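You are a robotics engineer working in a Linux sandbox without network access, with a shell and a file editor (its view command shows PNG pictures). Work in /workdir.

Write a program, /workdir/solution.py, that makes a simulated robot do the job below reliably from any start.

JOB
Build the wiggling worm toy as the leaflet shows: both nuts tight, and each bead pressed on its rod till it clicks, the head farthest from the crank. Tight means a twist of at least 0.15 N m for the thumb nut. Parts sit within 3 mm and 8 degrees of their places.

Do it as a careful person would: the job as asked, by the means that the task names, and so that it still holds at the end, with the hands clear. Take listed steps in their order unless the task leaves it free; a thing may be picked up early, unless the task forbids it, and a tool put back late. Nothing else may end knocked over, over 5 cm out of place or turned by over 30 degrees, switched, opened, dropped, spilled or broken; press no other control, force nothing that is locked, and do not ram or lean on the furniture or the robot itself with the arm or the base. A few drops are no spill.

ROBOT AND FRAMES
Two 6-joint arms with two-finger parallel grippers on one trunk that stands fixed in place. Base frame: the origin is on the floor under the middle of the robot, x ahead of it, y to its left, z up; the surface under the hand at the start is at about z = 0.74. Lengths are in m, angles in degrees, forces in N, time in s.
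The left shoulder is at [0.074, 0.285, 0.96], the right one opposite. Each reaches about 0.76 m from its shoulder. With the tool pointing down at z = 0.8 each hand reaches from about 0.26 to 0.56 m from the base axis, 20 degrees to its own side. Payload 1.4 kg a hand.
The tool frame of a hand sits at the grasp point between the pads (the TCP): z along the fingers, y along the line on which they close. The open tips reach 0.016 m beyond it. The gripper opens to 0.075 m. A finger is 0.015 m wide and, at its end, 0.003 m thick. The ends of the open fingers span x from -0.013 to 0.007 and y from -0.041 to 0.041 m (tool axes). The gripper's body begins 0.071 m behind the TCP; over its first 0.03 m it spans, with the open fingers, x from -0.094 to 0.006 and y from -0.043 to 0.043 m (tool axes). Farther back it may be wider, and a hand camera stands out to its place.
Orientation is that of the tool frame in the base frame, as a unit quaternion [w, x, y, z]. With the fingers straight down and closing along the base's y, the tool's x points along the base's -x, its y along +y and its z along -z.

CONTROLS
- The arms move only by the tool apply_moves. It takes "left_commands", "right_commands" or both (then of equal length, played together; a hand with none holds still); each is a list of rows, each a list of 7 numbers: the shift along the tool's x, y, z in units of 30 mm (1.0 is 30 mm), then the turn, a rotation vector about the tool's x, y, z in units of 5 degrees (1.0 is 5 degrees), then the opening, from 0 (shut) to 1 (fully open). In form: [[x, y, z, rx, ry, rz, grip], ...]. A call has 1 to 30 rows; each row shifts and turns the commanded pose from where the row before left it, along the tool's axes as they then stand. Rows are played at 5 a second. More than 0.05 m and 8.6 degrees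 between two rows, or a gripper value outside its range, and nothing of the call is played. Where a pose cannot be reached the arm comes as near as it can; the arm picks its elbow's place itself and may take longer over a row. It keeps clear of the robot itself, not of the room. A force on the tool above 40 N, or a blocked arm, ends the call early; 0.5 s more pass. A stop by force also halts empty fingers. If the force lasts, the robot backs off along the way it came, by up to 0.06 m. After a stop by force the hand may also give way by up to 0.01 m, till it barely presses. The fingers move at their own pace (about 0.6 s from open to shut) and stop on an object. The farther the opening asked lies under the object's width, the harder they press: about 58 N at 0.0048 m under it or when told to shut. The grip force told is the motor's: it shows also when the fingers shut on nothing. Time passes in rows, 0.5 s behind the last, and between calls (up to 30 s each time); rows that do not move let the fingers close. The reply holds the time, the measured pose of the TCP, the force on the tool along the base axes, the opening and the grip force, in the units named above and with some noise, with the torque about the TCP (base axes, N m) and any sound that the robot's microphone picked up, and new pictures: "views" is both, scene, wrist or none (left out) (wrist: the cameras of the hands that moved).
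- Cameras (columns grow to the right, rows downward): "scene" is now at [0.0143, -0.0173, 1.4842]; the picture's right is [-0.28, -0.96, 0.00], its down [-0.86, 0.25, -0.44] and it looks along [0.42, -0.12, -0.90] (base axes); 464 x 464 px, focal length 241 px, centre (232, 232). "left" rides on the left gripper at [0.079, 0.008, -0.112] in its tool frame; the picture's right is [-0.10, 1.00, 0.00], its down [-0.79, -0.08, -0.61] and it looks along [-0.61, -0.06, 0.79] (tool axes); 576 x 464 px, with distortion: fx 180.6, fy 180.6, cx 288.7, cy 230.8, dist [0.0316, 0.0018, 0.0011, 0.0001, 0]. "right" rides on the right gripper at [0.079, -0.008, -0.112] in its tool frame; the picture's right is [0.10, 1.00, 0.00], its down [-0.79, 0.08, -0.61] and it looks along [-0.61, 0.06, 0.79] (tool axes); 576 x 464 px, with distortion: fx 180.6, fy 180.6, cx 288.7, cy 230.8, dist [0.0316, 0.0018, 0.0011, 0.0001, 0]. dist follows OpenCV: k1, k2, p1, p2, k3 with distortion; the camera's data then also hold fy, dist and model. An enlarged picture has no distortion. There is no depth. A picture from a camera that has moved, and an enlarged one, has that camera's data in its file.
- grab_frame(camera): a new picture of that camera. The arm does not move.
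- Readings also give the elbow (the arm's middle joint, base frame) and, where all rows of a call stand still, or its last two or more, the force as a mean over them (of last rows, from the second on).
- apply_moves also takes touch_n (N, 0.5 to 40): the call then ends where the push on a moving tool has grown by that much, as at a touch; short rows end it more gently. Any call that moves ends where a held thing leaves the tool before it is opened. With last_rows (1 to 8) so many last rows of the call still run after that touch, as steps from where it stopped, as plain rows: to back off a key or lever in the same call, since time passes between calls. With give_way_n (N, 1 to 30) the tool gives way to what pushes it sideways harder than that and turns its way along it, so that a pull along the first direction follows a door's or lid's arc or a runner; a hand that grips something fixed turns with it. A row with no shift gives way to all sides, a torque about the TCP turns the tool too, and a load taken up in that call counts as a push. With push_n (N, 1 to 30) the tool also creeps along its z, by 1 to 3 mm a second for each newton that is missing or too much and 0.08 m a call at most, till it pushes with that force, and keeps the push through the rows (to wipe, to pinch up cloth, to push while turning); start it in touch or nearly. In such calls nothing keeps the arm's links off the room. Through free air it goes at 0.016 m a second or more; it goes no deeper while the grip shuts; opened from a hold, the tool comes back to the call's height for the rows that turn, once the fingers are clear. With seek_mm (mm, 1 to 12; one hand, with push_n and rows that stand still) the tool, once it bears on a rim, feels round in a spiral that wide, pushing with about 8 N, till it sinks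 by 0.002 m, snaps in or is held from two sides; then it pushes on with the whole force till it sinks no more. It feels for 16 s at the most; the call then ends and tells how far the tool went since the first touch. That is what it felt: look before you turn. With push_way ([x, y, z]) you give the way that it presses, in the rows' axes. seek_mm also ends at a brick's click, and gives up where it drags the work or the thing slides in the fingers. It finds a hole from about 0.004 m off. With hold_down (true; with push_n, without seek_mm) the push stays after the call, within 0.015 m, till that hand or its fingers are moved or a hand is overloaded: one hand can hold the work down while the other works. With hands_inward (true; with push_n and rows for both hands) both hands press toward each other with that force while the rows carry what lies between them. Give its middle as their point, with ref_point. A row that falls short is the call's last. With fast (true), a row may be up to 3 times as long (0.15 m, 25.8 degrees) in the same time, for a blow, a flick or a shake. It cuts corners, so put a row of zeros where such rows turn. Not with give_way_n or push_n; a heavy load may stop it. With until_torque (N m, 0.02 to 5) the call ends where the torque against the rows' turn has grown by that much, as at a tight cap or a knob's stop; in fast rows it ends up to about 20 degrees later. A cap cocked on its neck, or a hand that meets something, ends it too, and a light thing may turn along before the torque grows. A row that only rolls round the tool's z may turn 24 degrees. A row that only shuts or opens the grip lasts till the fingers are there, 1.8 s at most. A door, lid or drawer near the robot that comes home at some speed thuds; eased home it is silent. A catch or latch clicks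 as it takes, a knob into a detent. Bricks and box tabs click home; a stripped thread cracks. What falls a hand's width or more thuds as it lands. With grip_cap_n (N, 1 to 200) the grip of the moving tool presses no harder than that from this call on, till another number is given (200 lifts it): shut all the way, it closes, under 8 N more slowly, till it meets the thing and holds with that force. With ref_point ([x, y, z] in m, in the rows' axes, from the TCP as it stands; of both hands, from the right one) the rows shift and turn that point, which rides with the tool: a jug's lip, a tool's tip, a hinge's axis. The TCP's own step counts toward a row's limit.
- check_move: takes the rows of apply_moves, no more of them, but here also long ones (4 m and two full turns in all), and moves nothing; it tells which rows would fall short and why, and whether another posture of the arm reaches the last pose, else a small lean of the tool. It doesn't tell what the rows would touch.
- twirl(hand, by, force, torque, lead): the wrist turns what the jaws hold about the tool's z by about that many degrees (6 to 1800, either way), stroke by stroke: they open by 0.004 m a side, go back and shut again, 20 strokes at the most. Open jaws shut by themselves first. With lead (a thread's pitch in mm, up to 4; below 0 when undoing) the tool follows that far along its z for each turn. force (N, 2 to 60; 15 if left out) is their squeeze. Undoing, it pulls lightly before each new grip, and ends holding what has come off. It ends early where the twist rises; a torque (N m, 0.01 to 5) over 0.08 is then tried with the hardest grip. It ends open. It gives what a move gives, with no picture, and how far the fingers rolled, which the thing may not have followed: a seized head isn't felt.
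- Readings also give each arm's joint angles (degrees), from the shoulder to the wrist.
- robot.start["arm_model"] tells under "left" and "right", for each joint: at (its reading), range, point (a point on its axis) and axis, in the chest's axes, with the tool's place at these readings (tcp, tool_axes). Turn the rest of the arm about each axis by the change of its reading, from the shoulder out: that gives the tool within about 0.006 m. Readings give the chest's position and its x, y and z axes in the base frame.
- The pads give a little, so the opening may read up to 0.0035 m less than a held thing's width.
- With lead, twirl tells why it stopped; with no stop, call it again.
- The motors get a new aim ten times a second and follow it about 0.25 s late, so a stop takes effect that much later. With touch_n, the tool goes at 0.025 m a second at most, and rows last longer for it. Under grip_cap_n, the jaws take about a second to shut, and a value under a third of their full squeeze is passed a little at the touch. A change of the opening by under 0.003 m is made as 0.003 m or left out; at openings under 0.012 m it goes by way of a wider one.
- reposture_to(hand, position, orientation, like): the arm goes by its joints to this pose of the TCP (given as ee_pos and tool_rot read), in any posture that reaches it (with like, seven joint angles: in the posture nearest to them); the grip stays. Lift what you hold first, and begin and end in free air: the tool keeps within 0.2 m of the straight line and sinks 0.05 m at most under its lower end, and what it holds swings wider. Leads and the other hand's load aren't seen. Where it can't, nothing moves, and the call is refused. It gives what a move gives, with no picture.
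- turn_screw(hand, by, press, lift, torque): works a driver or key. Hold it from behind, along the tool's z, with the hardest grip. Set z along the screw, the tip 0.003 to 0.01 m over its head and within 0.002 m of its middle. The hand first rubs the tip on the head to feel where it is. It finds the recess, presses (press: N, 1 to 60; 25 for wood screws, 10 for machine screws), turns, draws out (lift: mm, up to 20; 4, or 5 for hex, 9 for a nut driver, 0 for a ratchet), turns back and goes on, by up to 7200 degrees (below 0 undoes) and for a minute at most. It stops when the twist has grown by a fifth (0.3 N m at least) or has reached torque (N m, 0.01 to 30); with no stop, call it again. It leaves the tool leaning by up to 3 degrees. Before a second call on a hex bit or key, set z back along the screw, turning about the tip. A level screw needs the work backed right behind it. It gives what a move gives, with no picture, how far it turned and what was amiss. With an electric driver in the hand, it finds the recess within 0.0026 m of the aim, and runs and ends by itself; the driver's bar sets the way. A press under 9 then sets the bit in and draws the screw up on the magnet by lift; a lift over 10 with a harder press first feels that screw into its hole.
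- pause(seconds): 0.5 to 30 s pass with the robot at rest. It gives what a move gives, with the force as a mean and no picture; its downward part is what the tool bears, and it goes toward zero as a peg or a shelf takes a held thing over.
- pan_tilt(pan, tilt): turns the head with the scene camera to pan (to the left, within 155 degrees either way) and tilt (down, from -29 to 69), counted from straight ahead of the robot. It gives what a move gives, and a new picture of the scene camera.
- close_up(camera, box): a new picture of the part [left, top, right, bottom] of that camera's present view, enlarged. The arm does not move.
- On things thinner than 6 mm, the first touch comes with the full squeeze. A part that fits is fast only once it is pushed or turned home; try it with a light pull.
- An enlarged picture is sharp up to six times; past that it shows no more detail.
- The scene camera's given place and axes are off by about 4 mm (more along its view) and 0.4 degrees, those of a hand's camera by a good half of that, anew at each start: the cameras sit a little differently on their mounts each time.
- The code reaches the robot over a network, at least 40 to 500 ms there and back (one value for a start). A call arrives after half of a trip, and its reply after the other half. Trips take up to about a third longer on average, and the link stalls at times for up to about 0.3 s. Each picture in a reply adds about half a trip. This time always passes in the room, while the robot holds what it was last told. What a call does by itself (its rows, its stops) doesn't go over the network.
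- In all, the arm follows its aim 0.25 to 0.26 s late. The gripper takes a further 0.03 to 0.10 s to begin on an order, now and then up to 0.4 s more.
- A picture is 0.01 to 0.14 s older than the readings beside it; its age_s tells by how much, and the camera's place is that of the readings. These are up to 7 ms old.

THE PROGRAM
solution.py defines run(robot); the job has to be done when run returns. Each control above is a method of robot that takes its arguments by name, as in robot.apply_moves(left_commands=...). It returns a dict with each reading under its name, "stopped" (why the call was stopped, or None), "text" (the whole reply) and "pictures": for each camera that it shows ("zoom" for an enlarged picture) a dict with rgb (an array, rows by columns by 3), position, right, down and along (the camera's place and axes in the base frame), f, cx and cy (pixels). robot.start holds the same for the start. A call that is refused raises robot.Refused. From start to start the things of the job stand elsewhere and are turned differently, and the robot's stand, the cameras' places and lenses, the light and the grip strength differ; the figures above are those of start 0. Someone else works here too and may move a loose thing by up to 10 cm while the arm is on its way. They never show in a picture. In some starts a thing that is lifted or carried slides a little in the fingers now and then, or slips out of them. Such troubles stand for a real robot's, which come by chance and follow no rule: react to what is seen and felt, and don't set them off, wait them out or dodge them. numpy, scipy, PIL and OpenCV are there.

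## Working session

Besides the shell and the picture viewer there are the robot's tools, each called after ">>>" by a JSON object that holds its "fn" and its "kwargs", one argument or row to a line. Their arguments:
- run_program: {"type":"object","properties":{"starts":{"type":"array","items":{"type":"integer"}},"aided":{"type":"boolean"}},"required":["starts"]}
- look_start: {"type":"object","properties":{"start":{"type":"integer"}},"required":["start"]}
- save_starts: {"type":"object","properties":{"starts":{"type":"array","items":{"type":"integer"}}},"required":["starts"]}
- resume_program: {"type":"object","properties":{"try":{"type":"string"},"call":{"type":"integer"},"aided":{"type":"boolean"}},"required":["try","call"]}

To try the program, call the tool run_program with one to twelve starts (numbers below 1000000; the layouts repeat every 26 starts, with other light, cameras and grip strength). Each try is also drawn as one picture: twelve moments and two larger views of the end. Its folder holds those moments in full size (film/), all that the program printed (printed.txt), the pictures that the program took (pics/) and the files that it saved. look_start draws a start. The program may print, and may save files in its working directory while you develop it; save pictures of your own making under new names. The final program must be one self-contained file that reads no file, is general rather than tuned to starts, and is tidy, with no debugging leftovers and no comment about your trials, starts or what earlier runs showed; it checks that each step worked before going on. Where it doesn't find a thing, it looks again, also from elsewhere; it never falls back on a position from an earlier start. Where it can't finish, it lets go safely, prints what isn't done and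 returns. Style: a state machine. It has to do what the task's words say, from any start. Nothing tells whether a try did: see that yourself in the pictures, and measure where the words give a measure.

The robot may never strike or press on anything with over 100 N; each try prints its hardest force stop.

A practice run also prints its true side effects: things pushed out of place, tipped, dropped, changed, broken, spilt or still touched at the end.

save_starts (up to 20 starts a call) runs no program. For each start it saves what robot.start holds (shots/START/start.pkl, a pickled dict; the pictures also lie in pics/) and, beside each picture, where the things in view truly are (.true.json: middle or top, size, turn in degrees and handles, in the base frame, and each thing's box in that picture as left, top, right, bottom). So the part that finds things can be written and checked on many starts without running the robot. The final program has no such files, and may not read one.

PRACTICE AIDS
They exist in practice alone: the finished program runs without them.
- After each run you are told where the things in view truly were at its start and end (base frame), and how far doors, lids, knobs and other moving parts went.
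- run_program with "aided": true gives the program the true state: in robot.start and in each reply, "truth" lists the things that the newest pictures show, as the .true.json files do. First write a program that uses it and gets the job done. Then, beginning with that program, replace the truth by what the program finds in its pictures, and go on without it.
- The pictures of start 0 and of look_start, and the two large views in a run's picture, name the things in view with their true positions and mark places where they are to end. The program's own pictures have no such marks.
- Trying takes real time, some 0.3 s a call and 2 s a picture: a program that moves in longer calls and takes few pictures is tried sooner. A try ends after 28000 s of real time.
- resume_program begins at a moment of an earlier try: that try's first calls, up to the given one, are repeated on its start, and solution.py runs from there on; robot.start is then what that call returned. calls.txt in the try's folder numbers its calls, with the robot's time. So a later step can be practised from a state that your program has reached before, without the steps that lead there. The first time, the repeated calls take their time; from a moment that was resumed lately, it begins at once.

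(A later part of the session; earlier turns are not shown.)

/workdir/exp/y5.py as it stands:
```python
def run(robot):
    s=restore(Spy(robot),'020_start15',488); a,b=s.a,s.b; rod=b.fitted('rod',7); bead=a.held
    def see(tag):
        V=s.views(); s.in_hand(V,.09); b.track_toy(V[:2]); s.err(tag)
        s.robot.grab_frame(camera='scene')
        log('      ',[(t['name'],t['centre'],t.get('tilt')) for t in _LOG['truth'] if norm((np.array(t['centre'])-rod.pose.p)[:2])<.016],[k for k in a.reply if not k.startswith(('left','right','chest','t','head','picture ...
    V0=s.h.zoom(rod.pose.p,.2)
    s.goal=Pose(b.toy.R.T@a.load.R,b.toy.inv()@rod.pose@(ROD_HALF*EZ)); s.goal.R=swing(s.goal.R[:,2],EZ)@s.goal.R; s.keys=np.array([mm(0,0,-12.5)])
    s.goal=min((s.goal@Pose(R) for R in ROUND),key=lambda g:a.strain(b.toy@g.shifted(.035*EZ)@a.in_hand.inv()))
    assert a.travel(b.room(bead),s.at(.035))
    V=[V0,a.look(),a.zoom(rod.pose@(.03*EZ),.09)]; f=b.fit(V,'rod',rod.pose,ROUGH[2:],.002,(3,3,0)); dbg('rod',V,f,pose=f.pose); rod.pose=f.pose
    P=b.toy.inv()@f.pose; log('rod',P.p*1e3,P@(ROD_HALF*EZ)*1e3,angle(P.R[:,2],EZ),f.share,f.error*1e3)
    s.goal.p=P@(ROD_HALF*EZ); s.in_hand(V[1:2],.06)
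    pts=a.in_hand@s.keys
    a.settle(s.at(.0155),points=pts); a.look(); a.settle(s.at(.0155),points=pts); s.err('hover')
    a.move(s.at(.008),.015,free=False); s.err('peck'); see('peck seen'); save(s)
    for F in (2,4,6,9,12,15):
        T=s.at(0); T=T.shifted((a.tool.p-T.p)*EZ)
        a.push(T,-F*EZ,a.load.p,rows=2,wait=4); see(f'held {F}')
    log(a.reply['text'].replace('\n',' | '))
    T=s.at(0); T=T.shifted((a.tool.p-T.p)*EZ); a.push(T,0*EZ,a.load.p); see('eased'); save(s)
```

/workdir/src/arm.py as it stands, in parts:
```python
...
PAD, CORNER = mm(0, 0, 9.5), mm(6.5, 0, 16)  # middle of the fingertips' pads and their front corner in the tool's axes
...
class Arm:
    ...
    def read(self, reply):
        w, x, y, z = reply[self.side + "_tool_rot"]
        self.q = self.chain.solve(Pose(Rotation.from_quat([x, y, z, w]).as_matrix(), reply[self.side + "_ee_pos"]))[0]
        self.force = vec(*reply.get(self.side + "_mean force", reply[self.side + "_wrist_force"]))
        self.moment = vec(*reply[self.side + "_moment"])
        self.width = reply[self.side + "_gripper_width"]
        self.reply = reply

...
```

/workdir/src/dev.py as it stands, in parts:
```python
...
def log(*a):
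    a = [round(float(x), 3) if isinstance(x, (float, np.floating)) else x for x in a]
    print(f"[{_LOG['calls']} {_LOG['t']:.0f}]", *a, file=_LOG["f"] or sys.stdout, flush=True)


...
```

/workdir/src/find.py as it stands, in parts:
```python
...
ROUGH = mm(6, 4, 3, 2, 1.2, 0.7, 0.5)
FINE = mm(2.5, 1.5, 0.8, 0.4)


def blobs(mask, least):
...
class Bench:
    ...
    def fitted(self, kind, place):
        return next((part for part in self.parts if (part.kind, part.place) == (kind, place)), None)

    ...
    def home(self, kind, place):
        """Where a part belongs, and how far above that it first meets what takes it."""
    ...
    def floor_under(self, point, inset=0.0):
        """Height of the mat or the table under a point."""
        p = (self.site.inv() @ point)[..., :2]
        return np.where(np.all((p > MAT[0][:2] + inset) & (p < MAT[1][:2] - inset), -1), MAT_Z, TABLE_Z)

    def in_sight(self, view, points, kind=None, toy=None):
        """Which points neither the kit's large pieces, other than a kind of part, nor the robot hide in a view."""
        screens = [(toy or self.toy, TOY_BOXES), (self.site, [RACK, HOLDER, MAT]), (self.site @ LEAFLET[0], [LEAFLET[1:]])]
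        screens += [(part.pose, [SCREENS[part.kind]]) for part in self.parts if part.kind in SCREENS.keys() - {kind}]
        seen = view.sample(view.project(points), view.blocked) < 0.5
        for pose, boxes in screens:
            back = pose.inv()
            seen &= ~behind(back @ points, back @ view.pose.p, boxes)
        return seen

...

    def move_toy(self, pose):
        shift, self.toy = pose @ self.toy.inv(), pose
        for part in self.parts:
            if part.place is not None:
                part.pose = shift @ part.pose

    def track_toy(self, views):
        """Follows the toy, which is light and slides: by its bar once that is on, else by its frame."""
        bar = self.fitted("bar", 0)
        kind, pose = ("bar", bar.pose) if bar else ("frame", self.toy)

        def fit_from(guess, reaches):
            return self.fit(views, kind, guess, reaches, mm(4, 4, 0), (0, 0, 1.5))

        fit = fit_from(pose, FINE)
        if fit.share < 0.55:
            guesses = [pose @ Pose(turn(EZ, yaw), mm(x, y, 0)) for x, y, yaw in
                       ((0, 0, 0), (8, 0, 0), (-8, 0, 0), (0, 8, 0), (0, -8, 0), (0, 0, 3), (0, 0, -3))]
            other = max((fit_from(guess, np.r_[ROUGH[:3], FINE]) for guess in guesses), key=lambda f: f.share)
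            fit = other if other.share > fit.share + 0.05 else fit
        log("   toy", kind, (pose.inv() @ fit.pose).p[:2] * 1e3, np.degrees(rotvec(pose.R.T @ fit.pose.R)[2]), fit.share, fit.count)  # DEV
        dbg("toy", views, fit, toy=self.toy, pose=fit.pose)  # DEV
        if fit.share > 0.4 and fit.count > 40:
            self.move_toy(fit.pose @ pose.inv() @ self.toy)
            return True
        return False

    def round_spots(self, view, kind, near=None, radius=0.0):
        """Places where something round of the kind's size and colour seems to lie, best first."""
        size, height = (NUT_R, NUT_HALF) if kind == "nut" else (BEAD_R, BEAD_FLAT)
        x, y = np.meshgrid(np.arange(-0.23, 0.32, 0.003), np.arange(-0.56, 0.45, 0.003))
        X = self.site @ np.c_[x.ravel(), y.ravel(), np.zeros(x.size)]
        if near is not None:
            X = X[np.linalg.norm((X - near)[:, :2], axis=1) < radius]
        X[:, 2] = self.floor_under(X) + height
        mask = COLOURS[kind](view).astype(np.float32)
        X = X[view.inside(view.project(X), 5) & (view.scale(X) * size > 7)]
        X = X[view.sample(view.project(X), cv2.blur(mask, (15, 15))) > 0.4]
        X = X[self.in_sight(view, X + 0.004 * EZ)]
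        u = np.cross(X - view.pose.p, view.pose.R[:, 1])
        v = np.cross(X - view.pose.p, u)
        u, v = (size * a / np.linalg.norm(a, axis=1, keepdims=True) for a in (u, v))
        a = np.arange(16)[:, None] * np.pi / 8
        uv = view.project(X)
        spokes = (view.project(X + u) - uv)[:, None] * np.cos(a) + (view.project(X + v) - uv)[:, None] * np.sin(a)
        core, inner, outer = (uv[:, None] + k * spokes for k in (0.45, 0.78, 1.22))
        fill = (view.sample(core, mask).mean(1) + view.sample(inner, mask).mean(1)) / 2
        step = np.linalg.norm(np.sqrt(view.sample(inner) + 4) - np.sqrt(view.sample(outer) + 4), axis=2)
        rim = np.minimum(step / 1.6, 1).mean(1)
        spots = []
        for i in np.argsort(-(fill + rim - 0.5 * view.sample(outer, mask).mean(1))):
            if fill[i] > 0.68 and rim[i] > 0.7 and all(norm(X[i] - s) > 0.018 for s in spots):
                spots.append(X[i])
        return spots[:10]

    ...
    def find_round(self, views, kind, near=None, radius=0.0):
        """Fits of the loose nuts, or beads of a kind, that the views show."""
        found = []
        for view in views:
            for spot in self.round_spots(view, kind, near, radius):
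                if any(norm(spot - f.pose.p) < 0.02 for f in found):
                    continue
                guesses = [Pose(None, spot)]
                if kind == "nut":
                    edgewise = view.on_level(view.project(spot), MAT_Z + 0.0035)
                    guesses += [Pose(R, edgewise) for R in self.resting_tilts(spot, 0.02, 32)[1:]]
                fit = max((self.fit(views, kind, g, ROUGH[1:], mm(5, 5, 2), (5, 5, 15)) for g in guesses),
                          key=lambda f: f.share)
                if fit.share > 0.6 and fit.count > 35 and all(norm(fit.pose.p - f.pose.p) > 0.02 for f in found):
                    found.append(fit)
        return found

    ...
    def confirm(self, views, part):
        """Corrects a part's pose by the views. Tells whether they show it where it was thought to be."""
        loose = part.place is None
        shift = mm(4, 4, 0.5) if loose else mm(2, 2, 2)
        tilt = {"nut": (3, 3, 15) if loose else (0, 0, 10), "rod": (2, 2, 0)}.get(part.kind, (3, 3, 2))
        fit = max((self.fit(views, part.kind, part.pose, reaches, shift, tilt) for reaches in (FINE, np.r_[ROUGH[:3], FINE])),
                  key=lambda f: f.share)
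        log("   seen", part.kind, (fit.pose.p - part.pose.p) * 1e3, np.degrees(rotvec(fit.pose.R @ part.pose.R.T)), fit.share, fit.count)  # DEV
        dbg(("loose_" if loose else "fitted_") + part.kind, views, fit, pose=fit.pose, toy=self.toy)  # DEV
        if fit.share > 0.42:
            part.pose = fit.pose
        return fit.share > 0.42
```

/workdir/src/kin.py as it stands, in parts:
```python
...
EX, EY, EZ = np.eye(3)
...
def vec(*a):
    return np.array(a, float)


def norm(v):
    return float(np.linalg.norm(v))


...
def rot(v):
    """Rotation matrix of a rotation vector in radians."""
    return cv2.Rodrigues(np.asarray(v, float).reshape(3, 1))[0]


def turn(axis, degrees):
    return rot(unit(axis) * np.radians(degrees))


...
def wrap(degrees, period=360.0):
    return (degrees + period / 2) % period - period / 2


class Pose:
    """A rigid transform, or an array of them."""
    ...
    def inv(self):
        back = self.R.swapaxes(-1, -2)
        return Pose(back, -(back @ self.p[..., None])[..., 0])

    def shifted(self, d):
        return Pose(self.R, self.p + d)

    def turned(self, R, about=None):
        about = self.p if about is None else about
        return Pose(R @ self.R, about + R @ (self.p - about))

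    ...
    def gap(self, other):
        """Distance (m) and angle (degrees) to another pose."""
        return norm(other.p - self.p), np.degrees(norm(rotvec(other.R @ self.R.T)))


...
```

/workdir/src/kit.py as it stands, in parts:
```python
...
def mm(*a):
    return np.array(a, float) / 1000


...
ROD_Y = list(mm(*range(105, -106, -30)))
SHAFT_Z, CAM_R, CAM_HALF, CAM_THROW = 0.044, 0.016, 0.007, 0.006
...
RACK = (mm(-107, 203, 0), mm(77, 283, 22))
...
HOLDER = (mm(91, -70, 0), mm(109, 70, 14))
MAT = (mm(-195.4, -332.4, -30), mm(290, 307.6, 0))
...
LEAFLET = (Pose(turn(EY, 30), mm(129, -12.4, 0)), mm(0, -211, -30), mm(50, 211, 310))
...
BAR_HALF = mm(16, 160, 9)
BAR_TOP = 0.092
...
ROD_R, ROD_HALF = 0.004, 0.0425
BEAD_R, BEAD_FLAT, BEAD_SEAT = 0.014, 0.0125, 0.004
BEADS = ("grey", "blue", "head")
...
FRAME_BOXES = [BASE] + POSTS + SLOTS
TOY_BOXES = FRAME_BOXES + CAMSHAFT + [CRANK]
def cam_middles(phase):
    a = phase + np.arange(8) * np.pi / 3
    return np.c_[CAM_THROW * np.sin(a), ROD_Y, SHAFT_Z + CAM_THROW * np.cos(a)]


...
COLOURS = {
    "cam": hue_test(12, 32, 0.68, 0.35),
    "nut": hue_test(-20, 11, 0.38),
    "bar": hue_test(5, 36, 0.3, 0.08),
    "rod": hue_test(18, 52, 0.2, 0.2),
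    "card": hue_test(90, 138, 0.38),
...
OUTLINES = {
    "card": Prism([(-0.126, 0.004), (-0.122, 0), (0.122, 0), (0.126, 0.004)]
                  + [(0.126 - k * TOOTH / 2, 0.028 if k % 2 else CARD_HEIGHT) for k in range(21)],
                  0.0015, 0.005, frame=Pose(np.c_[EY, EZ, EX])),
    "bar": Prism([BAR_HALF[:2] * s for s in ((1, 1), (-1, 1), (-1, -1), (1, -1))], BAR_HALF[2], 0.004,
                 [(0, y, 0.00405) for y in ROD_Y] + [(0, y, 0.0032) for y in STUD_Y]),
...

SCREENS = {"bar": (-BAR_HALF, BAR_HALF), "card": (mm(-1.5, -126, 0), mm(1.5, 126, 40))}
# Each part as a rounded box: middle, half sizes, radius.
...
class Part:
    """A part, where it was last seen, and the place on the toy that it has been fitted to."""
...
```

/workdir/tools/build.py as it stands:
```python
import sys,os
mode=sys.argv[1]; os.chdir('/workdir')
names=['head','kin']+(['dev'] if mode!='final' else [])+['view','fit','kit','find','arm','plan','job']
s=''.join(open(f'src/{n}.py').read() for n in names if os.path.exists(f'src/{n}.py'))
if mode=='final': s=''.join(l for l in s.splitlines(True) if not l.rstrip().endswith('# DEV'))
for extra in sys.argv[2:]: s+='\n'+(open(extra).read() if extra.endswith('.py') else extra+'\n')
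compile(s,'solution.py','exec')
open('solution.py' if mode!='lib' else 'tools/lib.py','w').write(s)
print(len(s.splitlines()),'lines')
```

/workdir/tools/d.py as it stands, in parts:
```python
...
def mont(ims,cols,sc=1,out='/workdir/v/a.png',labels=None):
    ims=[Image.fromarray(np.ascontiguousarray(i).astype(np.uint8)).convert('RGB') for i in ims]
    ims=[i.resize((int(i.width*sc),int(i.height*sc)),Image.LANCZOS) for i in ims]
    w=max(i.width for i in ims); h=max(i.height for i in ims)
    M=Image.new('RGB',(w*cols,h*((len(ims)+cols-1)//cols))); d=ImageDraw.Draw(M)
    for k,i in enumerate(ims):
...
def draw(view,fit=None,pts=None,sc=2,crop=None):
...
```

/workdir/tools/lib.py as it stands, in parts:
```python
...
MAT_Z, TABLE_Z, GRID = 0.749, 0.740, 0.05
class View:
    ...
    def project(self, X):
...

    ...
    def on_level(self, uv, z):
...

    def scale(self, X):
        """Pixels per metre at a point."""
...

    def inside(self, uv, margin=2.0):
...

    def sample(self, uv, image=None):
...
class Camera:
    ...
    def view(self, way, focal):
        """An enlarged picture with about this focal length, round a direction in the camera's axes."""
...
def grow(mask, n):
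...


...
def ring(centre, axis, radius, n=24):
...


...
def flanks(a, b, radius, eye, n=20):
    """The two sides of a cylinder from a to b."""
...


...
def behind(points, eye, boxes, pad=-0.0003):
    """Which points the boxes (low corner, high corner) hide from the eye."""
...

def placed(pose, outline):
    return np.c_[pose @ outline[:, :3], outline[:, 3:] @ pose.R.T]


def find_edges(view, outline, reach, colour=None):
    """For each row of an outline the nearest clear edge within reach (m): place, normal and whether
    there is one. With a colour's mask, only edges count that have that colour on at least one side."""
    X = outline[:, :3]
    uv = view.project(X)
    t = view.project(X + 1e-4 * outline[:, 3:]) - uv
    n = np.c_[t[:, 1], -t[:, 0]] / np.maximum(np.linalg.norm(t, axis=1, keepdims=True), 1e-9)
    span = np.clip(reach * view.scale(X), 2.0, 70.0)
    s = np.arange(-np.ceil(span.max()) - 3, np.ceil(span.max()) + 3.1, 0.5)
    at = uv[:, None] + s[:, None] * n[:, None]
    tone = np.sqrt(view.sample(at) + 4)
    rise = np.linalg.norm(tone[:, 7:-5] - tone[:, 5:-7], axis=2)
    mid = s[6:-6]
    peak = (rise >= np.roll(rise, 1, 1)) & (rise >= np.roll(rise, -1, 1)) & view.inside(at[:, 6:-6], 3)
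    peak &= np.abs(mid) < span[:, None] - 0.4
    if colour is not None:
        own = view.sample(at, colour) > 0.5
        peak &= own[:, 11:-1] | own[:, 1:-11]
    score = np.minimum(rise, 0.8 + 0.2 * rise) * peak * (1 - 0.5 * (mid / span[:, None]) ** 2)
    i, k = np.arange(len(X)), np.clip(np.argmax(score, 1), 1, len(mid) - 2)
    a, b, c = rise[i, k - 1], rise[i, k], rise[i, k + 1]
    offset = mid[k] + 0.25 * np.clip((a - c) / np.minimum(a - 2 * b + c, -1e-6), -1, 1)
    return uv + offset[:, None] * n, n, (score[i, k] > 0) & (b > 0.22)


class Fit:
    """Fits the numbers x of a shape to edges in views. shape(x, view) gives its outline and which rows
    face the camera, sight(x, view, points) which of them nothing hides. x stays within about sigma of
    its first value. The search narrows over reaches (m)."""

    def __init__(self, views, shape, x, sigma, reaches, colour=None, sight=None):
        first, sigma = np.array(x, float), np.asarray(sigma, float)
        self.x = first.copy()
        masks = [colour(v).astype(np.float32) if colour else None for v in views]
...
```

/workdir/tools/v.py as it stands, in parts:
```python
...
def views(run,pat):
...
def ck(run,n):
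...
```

```bash
cd /workdir && cat > tools/t.py <<'E'
import re,sys
for s in (15,12):
    cur='';line='';last=None
    for l in open(f'/workdir/runs/024_start{s}/log.txt'):
        if 'CHOOSE' in l: cur=l.split('CHOOSE')[1].strip()[2:-2].replace("'",'')
        if 'INSERT' in l: line=f'{s} {cur}:'
        if ' plan ' in l: pl=l.split()[3][0]
        if 'in hand' in l and line: line+='|'
        if ' miss ' in l and l!=last:
            last=l; e=float(l.split()[-1]); v=[list(map(float,x.split())) for x in re.findall(r'\[([^\]]*)\]',l)[1:]]
            line+=' '+'/'.join(f'{x:.1f},{y:.1f}' for x,y,z in v)+('B' if max(z for *_,z in v)>e-3.5 else '')
        if 'RELEASE' in l and cur[:3] in('rod','nut','car','bar'): print(pl,line); line=''
E
python3 tools/t.py; python3 tools/show.py '024_start12' 0501_loose 0525_hand c=3 s=.8 n=6; grep -E "^\[(500|51[0-9]|52[0-9]) .*(look|toy)" runs/024_start12/log.txt | sed 's/  */ /g'
```

```text
l 15 card, 0:| 0.7,-0.3/0.6,-0.3B 0.1,1.0/-0.6,1.0 0.2,0.1/-0.0,0.1| 0.3,-0.1/0.6,-0.1
r 15 bar, 0:| 1.1,-0.6/1.1,-0.6 0.3,0.0/0.1,0.0| 0.7,-0.7/0.5,-0.7
l 15 nut, 0:| 0.8,0.3B 1.0,-0.9B| 0.8,-0.1B -5.6,2.3 -5.5,2.2| -0.8,0.7
r 15 nut, 1:| -1.2,0.0 -1.2,-0.6| -0.7,-0.2
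l 15 rod, 7:| 1.6,-1.1B -0.5,1.7 -0.2,0.7| -1.5,0.6
l 15 rod, 6:| 0.1,0.7B -1.1,0.3 -0.2,0.4| 1.0,-0.6
l 15 rod, 5:| -0.3,0.2B -1.8,-0.9B| 0.3,1.2 -0.1,-0.4| 0.5,-0.2
l 15 rod, 4:| 0.0,0.7 0.3,-0.0| 0.0,-0.6
l 15 rod, 3:| 1.0,0.8 0.4,-0.4| 1.1,-0.5
l 15 rod, 2:| -0.4,0.9 -0.2,0.3| -0.8,0.2
l 15 rod, 1:| 2.4,-0.8B 2.2,-0.9B| 0.2,0.6 0.2,-0.0| 0.7,-0.4
l 15 rod, 0:| 0.8,-0.3B 0.6,-0.8B| -0.8,-0.3 0.5,0.5| 0.3,-0.0
r 12 card, 0:| 3.4,0.5/2.1,0.5B -1.4,-1.0/-1.0,-1.0 0.4,-0.3/-0.0,-0.3| 1.5,0.3/-0.0,0.3
r 12 bar, 0:| 0.4,0.2/-0.1,0.2B -1.8,-1.6/-1.4,-1.6 -0.4,-0.3/-0.7,-0.3| 0.9,-0.1/0.3,-0.1
l 12 nut, 0:| 2.2,-1.2B 1.5,-1.5B| 2.4,-2.3B 2.2,-0.1B| 3.8,-1.2B 3.5,-1.9B| -0.1,1.4B -3.7,1.6 -3.4,2.0| -0.5,0.2
r 12 nut, 1:| 0.4,-0.1 0.3,0.2| -0.4,0.4
r 12 rod, 7:| 3.2,1.7B 1.2,-0.1B| 2.6,1.9B 0.8,1.2B| 3.8,0.9B 2.3,0.6B| -0.8,0.5 0.6,-0.9| 0.6,0.5
r 12 rod, 6:| 2.9,1.9B 1.0,0.8B| 2.9,0.7B 2.2,1.0B| 4.7,1.7B 2.6,1.3B| -0.3,-0.3 0.8,-0.7| 0.5,0.7
l 12 rod, 5:| 1.2,-1.0B -1.5,1.9 0.1,0.8| 0.5,-0.4
l 12 rod, 4:| 0.5,0.4 -0.2,-0.2| -0.3,-0.3
l 12 rod, 3:| 0.7,1.6 0.8,-0.4| 0.8,-0.4
l 12 rod, 2:| 0.5,-0.1 -0.0,-0.5| -0.5,0.1
l 12 rod, 1:| 0.5,0.6B -0.7,0.5 -0.5,-0.4| 0.5,0.1
l 12 rod, 0:| 1.6,-0.6B 1.7,0.0B| 0.3,0.1 0.7,0.6| -0.2,-0.2
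5
[500 951] look right [ 0.62 -2.02 -2.6 ] [-0.59 -0.02 -0.03] [1236. 1. 0.22 498. 738. ]
[510 964] look right [ 0.12 -0.9 -1.74] [-0.32 -0.06 -0.03] [1154. 1. 0.22 484. 670. ]
[513 972] look right [-0.17 2.08 -0.33] [ 0.06 -0.05 0.31] [975. 1. 0.09 487. 487. ]
[514 972] toy bar [ 0.01 -0.04] 0.051 0.811 438
[517 975] look right [-0.33 0.73 0.2 ] [-0.03 -0.04 0.1 ] [1048. 1. 0.1 483. 565. ]
[523 988] look right [ 0.2 -0.28 -0.34] [-0.01 0. -0.07] [1049. 1. 0.09 503. 546. ]
[524 988] toy bar [-0.03 0.1 ] -0.022 0.843 445
[528 993] look right [ 0.21 -0.53 0.27] [-0.02 -0.04 -0.06] [1079. 1. 0.08 520. 559. ]
```

View /workdir/v/a.png

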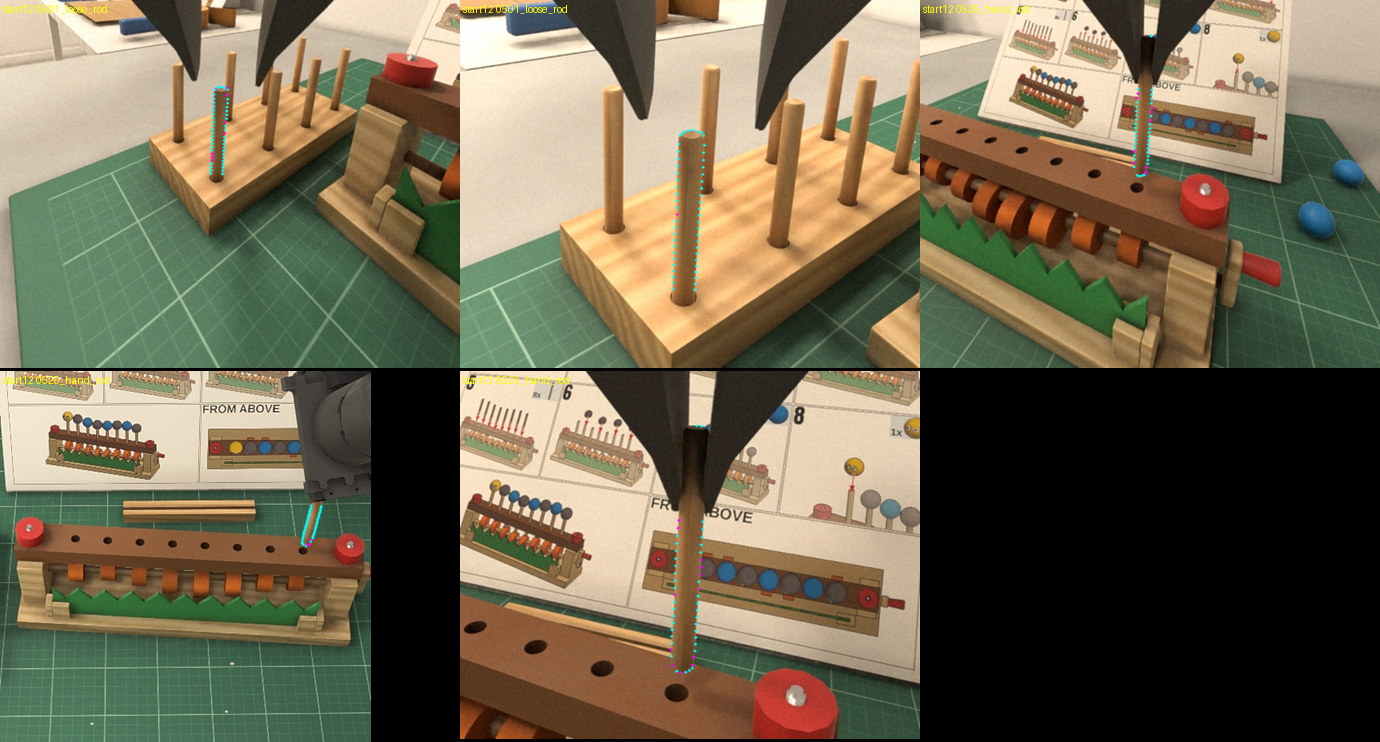

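```bash
cd /workdir && cat > tools/ed.py <<'E'
def sub(f,a,b,n=1):
    f='/workdir/src/'+f+'.py'; s=open(f).read(); assert a in s,(f,a); open(f,'w').write(s.replace(a,b,n))
def between(f,a,b,new):
    """replace from a up to (not including) b"""
    f='/workdir/src/'+f+'.py'; s=open(f).read(); i=s.index(a); j=s.index(b,i+1) if b else len(s); open(f,'w').write(s[:i]+new+s[j:])
E
cd tools && python3 - <<'E'
from ed import *
between('fit','    s = np.arange(-np.ceil(span','class Fit','''    s = np.arange(-np.ceil(span.max()) - 4, np.ceil(span.max()) + 4.1, 0.5)
    at = uv[:, None] + s[:, None] * n[:, None]
    tone = np.sqrt(view.sample(at) + 4)
    slope = tone[:, 2:] - tone[:, :-2]
    rise = np.linalg.norm(slope[:, 7:-7], axis=2)
    sharp = np.minimum(rise, np.linalg.norm(slope[:, 7:-7] - (slope[:, :-14] + slope[:, 14:]) / 2, axis=2))
    mid = s[8:-8]
    peak = (rise >= np.roll(rise, 1, 1)) & (rise >= np.roll(rise, -1, 1)) & view.inside(at[:, 8:-8], 3)
    peak &= np.abs(mid) < span[:, None] - 0.4
    if colour is not None:
        own = view.sample(at, colour) > 0.5
        peak &= own[:, 13:-3] | own[:, 3:-13]
    score = np.minimum(sharp, 0.8 + 0.2 * sharp) * peak * (1 - 0.5 * (mid / span[:, None]) ** 2)
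    i, k = np.arange(len(X)), np.clip(np.argmax(score, 1), 1, len(mid) - 2)
    a, b, c = rise[i, k - 1], rise[i, k], rise[i, k + 1]
    offset = mid[k] + 0.25 * np.clip((a - c) / np.minimum(a - 2 * b + c, -1e-6), -1, 1)
    return uv + offset[:, None] * n, n, (score[i, k] > 0) & (sharp[i, k] > 0.2)


''')
between('find','    def in_sight','    def move_toy','''    def in_sight(self, view, points, own=None, boxes=TOY_BOXES):
        """Which points neither the kit nor the robot hide in a view. They may belong to a part of their own."""
        others = [part for part in self.parts
                  if not (own and part.kind == own.kind and (part.kind in SCREENS or part.pose.gap(own.pose)[0] < 0.02))]
        screens = [(own.pose if own and own.kind == "frame" else self.toy, boxes), (self.site, [RACK, HOLDER, MAT]),
                   (self.site @ LEAFLET[0], [LEAFLET[1:]])]
        screens += [(part.pose, [SCREENS[part.kind]]) for part in others if part.kind in SCREENS]
        seen = view.sample(view.project(points), view.blocked) < 0.5
        for pose, solids in screens:
            back = pose.inv()
            seen &= ~behind(back @ points, back @ view.pose.p, solids)
        for part in others:
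            if part.kind in BEADS and (own or part.place is not None):
                seen &= ~behind_ball(points, view.pose.p, part.pose.p, BEAD_R)
        return seen

    def fit(self, views, kind, pose, reaches, shift=0.004, tilt=4.0, axes=np.eye(3), pivot=None):
        """Pose of a part near a guess, which is good to shift (m) and tilt (degrees) along each of the axes."""
        sigma = np.r_[np.broadcast_to(shift, 3), np.radians(np.broadcast_to(tilt, 3))]
        free = np.eye(6)[:, (sigma > 0) & (np.arange(6) < (3 if kind in BEADS else 6))]

        def at(x):
            return pose.turned(rot(axes @ free[3:] @ x), pivot).shifted(axes @ free[:3] @ x)

        def shape(x, view):
            now = at(x)
            rows, seen = OUTLINES[kind](now.inv() @ view.pose.p)
            return placed(now, rows), seen

        def sight(x, view, points):
            return self.in_sight(view, points, Part(kind, at(x)))

        def colour(view):
            return grow(COLOURS[kind](view), int(min(0.0015 * view.scale(pose.p), 15)) if kind in BEADS else 0)

        fit = Fit(views, shape, np.zeros(free.shape[1]), sigma @ free, reaches, colour if kind in COLOURS else None, sight)
        fit.pose = at(fit.x)
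        return fit

''')
sub('fit','def placed(','''def behind_ball(points, eye, middle, radius):
    d = eye - points
    share = np.clip(np.sum((middle - points) * d, 1) / np.sum(d * d, 1), 0, 1)
    return np.linalg.norm(points + share[:, None] * d - middle, axis=1) < radius


def placed(''')
sub('find','    def round_spots','''    def track_cams(self, views):
        """Follows the camshaft, which turns under a hard push on a rod, and what rides on it."""
        def shape(x, view):
            eye = self.toy.inv() @ view.pose.p
            rows = np.vstack([flanks(c - CAM_HALF * EY, c + CAM_HALF * EY, CAM_R, eye, 6) for c in cam_middles(x[0])])
            return placed(self.toy, rows), np.ones(len(rows), bool)

        def sight(_, view, points):
            return self.in_sight(view, points, boxes=FRAME_BOXES)

        fit = max((Fit(views, shape, [self.phase + d], [20], FINE, COLOURS["cam"], sight) for d in range(0, 360, 40)),
                  key=lambda f: f.count * f.share)
        log("   cams", wrap(fit.x[0]), fit.share, fit.count, fit.error)  # DEV
        if fit.share > 0.4 and fit.count > 15:
            before = [self.home("rod", i)[0].p for i in range(8)]
            self.phase = wrap(fit.x[0])
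            for part in self.parts:
                if part.place is not None and part.kind in BEADS + ("rod",):
                    part.pose = part.pose.shifted(self.home("rod", part.place)[0].p - before[part.place])
        return fit  # DEV

    def round_spots''')
sub('kit','a = phase + np.arange(8) * np.pi / 3','a = np.radians(phase + 60 * np.arange(8))')
sub('find','X[:, 2] = self.floor_under(X) + height','X[:, 2] = self.floor_under(X, -0.006) + height')
sub('find','''                fit = max((self.fit(views, kind, g, ROUGH[1:], mm(5, 5, 2), (5, 5, 15)) for g in guesses),
                          key=lambda f: f.share)''','''                shift = mm(5, 5, 2 if kind == "nut" else 0)
                fit = max((self.fit(views, kind, g, ROUGH[1:], shift, (5, 5, 15)) for g in guesses), key=lambda f: f.share)''')
between('find','        loose = part.place is None','        log("   seen"','''        loose, pivot = part.place is None, None
        shift, tilt = mm(4, 4, 1) if loose else mm(2, 2, 2), (3, 3, 2)
        if part.kind == "nut":
            tilt = (3, 3, 15) if loose else (0, 0, 10)
        elif part.kind in BEADS and loose:
            shift = mm(4, 4, 0)
        elif part.kind == "rod" and part.pose.R[2, 2] > 0.9:
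            shift, tilt = mm(1.5, 1.5, 0.3) if loose else mm(0.4, 0.4, 0.3), (3, 3, 0)
            pivot = part.pose @ mm(0, 0, -30 if loose else -18)
        fit = max((self.fit(views, part.kind, part.pose, reaches, shift, tilt, pivot=pivot) for reaches in (FINE, WIDE)),
                  key=lambda f: f.share)
''')
sub('find','FINE = mm(2.5, 1.5, 0.8, 0.4)\n','FINE = mm(2.5, 1.5, 0.8, 0.4)\nWIDE = np.r_[ROUGH[:3], FINE]\n')
sub('find','np.r_[ROUGH[:3], FINE]) for guess','WIDE) for guess')
sub('job','np.r_[ROUGH[:3], FINE]','WIDE')
E
cd ..; python3 tools/build.py lib; cat > tools/t.py <<'E'
from v import *
import os,re
run='024_start12'; cks=sorted(int(f[:-4]) for f in os.listdir(f'/workdir/runs/{run}/ck'))
ims=[]
for f in sorted(os.listdir(f'/workdir/runs/{run}/dbg')):
    n=int(f[:4]); 
    if n<805: continue
    b=ck(run,max(c for c in cks if c<=n)).bench
    V,e=views(run,f[:-4]); 
    if 'toy' in e: b.move_toy(e['toy'])
    k=f[:-4].split('_')[-1]
    if 'fitted_grey' in f:
        print(f,end=''); fit=b.track_cams(V[:2])
        if n==986: ims+=[draw(v,fit,sc=1) for v in V[:2]]
    if 'loose' in f or ('hand' in f and n<1095 and len(V)==2):
        out=[]
        for r in (.0138,.014,.0142):
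            lib.BEAD_R=r
            if 'loose' in f: g=Pose(None,(*e['pose'].p[:2],MAT_Z+.0125)); fit=b.fit(V,k,g,WIDE,mm(4,4,3)); out.append(f"z{(fit.pose.p[2]-MAT_Z)*1e3:.1f} {fit.share:.2f}")
            else: fit=b.fit(V,k,Pose(None,e['tool']@PAD),WIDE,mm(6,1,6),0,e['tool'].R); out.append(f"{fit.x*1e3} {fit.share:.2f}")
        lib.BEAD_R=.014; print(f,*out)
    if n in(1083,1096) and 'rod' in f:
        rod=b.fitted('rod',2); 
        for R in(FINE,WIDE):
            fit=b.fit(V,'rod',b.home('rod',2)[0],R,mm(.4,.4,.3),(3,3,0),pivot=rod.pose@mm(0,0,-18)); print(b.toy.inv()@fit.pose@(ROD_HALF*EZ)*1e3,fit.share)
        bar=b.fitted('bar',0); rows,seen=OUTLINES['bar'](bar.pose.inv()@V[2].pose.p)
        ims.append(draw(V[2],fit,np.vstack([bar.pose@rows[seen,:3]]+[b.home('rod',i)[0]@ring(ROD_HALF*EZ,EZ,.004,12)[:,:3] for i in range(4)]),sc=1)[::-1,::-1])
mont(ims,2,1)
E
python3 tools/t.py | sed 's/  */ /g'
```

```text
1919 lines
0815_loose_grey.pkl z14.7 0.88 z13.5 0.88 z12.3 0.81
0824_hand_grey.pkl [ 0.53 -0.13 -0.77] 0.85 [-0.64 0.01 0.94] 0.84 [-1.81 0.14 2.64] 0.84
0856_fitted_grey.pkl[0 0] cams -10.877 0.574 35 [1.58]
0860_fitted_grey.pkl[0 0] cams -4.085 0.569 37 [1.47]
0871_fitted_grey.pkl[0 0] cams -1.112 0.646 42 [1.3]
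0874_loose_grey.pkl z15.8 0.90 z14.1 0.89 z12.6 0.90
0884_hand_grey.pkl [ 0.69 -0.09 0.96] 0.91 [-0.48 0.05 2.69] 0.89 [-1.66 0.18 4.42] 0.89
0907_fitted_grey.pkl[0 0] cams -0.644 0.531 43 [1.32]
0911_fitted_grey.pkl[0 0] cams 0.235 0.659 54 [1.2]
0924_fitted_grey.pkl[0 0] cams -1.321 0.654 53 [1.13]
0927_loose_grey.pkl z15.8 0.97 z14.2 0.97 z12.6 0.98
0937_hand_grey.pkl [ 0.73 -0.11 0.54] 0.88 [-0.43 0.03 2.25] 0.87 [-1.58 0.15 3.95] 0.88
0968_fitted_grey.pkl[0 0] cams -0.288 0.644 58 [1.19]
0972_fitted_grey.pkl[0 0] cams -1.476 0.633 57 [1.25]
0986_fitted_grey.pkl[0 0] cams -10.794 0.644 58 [1.17]
0989_loose_grey.pkl z14.8 0.87 z13.3 0.86 z11.7 0.85
0998_hand_grey.pkl [ 0.17 -0.12 -1.63] 0.98 [-1.01 0.02 0.06] 0.98 [-2.19 0.16 1.76] 0.98
1047_fitted_grey.pkl[0 0] cams -11.022 0.544 49 [1.26]
1051_fitted_grey.pkl[0 0] cams -10.377 0.6 54 [1.22]
1066_fitted_grey.pkl[0 0] cams -11.301 0.611 55 [1.27]
1069_loose_blue.pkl z15.1 0.94 z13.7 0.94 z12.2 0.94
1077_hand_blue.pkl [-1.69 -0.05 1.01] 0.48 [-2.22 0.05 1.52] 0.49 [-3.18 0.18 2.8 ] 0.48
[ 1.72 44.74 141.83] 0.5789473684210527
[ 3.5 44.87 141.88] 0.8026315789473685
[ 1.04 44.95 141.82] 0.5641025641025641
[ 3.52 45.05 141.81] 0.7368421052631579
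```

View /workdir/v/a.png

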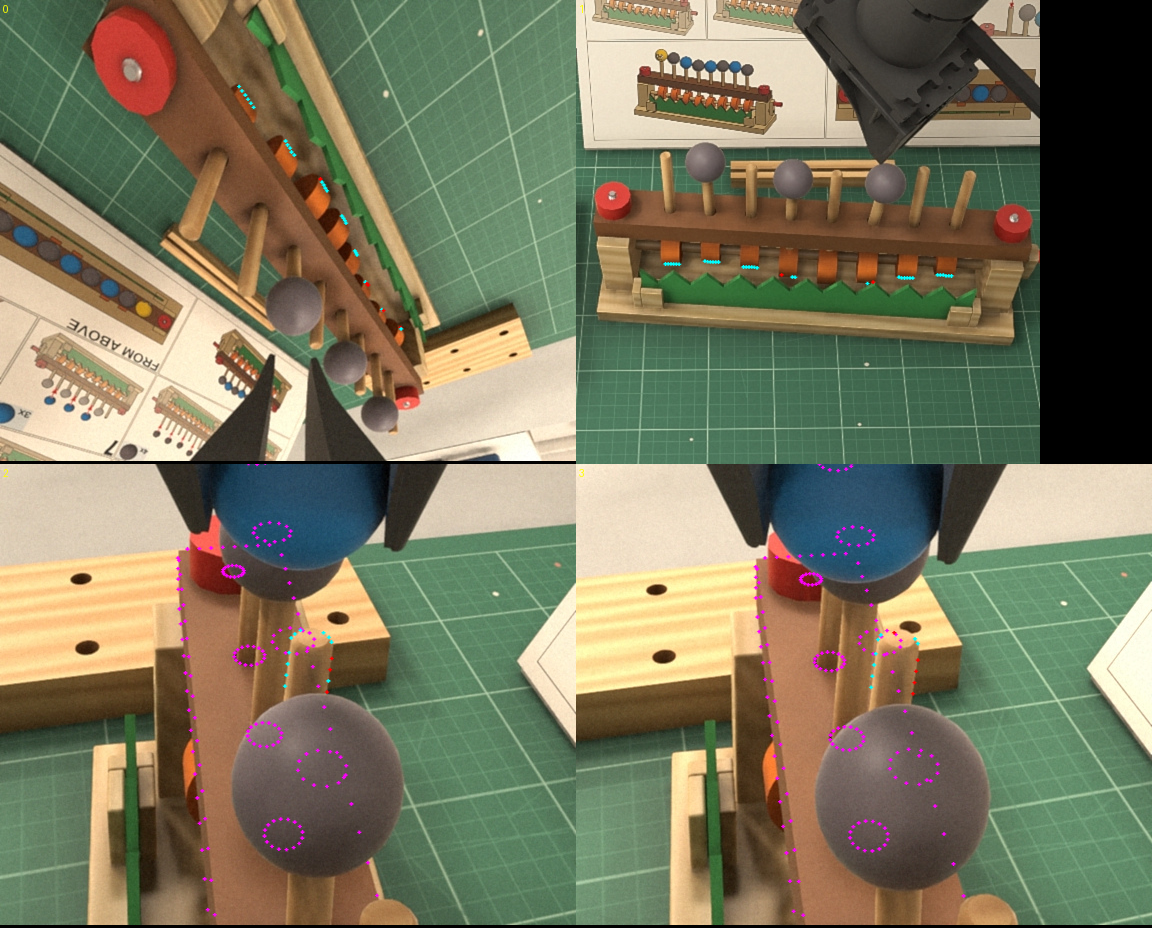

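```bash
cd /workdir/tools && python3 - <<'E'
from ed import *
between('find','        sigma = np.r_[np.broadcast_to(shift','        def sight(x, view, points):\n            return self.in_sight(view, points, Part','''        sigma = np.r_[np.broadcast_to(shift, 3), np.radians(np.broadcast_to(tilt, 3)) * (kind not in BEADS), kind in SWELL]
        free = np.eye(7)[:, sigma > 0]

        def at(x):
            return pose.turned(rot(axes @ free[3:6] @ x), pivot).shifted(axes @ free[:3] @ x)

        def shape(x, view):
            now = at(x)
            rows, seen = OUTLINES[kind](now.inv() @ view.pose.p)
            return placed(now, rows * np.r_[1 + SWELL.get(kind, 0 * EZ) * (free[6] @ x), 1, 1, 1]), seen

''')
sub('kit','SCREENS = {','# By what share along its axes a part may look larger or smaller than it is.\nSWELL = {"nut": vec(0.007, 0.007, 0.014), "rod": vec(0.03, 0.03, 0), **{kind: vec(0.012, 0.012, 0.012) for kind in BEADS}}\nSCREENS = {')
between('find','        loose, pivot = part.place is None','        log("   seen"','''        loose, pivot, guesses = part.place is None, None, [part.pose]
        shift, tilt = mm(4, 4, 1) if loose else mm(2, 2, 2), (3, 3, 2)
        if part.kind == "nut":
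            tilt = (3, 3, 15) if loose else (0, 0, 10)
        elif part.kind in BEADS and loose:
            shift = mm(4, 4, 0)
        elif part.kind == "rod" and part.pose.R[2, 2] > 0.9:
            shift, tilt, pivot = mm(1.5, 1.5, 0.3), (3, 3, 0), part.pose @ mm(0, 0, -30)
            if not loose:
                shift, pivot = mm(0.4, 0.4, 0.3), self.toy @ vec(0, ROD_Y[part.place], BAR_TOP - BAR_HALF[2])
                guesses = [self.home("rod", part.place)[0].turned(turn(axis, 2), pivot) for axis in (EX, EY, -EX, -EY)]
        fit = max((self.fit(views, part.kind, guess, reaches, shift, tilt, pivot=pivot)
                   for guess in guesses for reaches in (FINE, WIDE)), key=lambda f: f.share)
''')
sub('find','part.pose.R.T)), fit.share, fit.count)  # DEV','part.pose.R.T)), fit.share, fit.count, "sw", fit.x[-1])  # DEV')
E
cd ..; python3 tools/build.py lib; cat > tools/t.py <<'E'
from v import *
ims=[]
for run,c,f in(('024_start12',1066,'1077_hand_blue'),('024_start12',1066,'1082_hand_blue'),('024_start12',1066,'1091_hand_blue'),('024_start15',743,'0755_hand_grey'),('024_start15',743,'0747_loose_grey'),('020_start15',743,'pick_grey')):
    b=ck(run.replace('020','024'),c).bench; V,e=views(run,f); k=f.split('_')[-1]; b.parts=[p for p in b.parts if p.kind!=k]
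    if 'hand' in f: fit=b.fit(V,k,Pose(None,e['tool']@PAD),WIDE,mm(6,1,6),0,e['tool'].R)
    else: fit=b.fit(V,k,Pose(None,V[1].on_level(V[1].project(e['pose'].p),MAT_Z+.0125)),WIDE,mm(4,4,0))
    print(f,fit.x*1e3,fit.share); ims.append(draw(V[-1],fit,sc=2,crop=(fit.pose.p,250))[::-1,::-1])
mont(ims,3,.9)
E
python3 tools/t.py | sed 's/  */ /g'
```

```text
1923 lines
1077_hand_blue [ -2.61 0.05 2.29 -169.48] 0.4946236559139785
1082_hand_blue [-0.9 -0.1 -0.5 6.53] 0.6304347826086957
1091_hand_blue [ -2.06 0.01 1.12 -103.71] 0.5256410256410257
0755_hand_grey [ -1.4 0.14 4.59 -245.31] 0.8222222222222222
0747_loose_grey [ -0.74 -0.16 1011.51] 0.8125
pick_grey [ -0.02 -0.03 253.5 ] 0.8055555555555556
```

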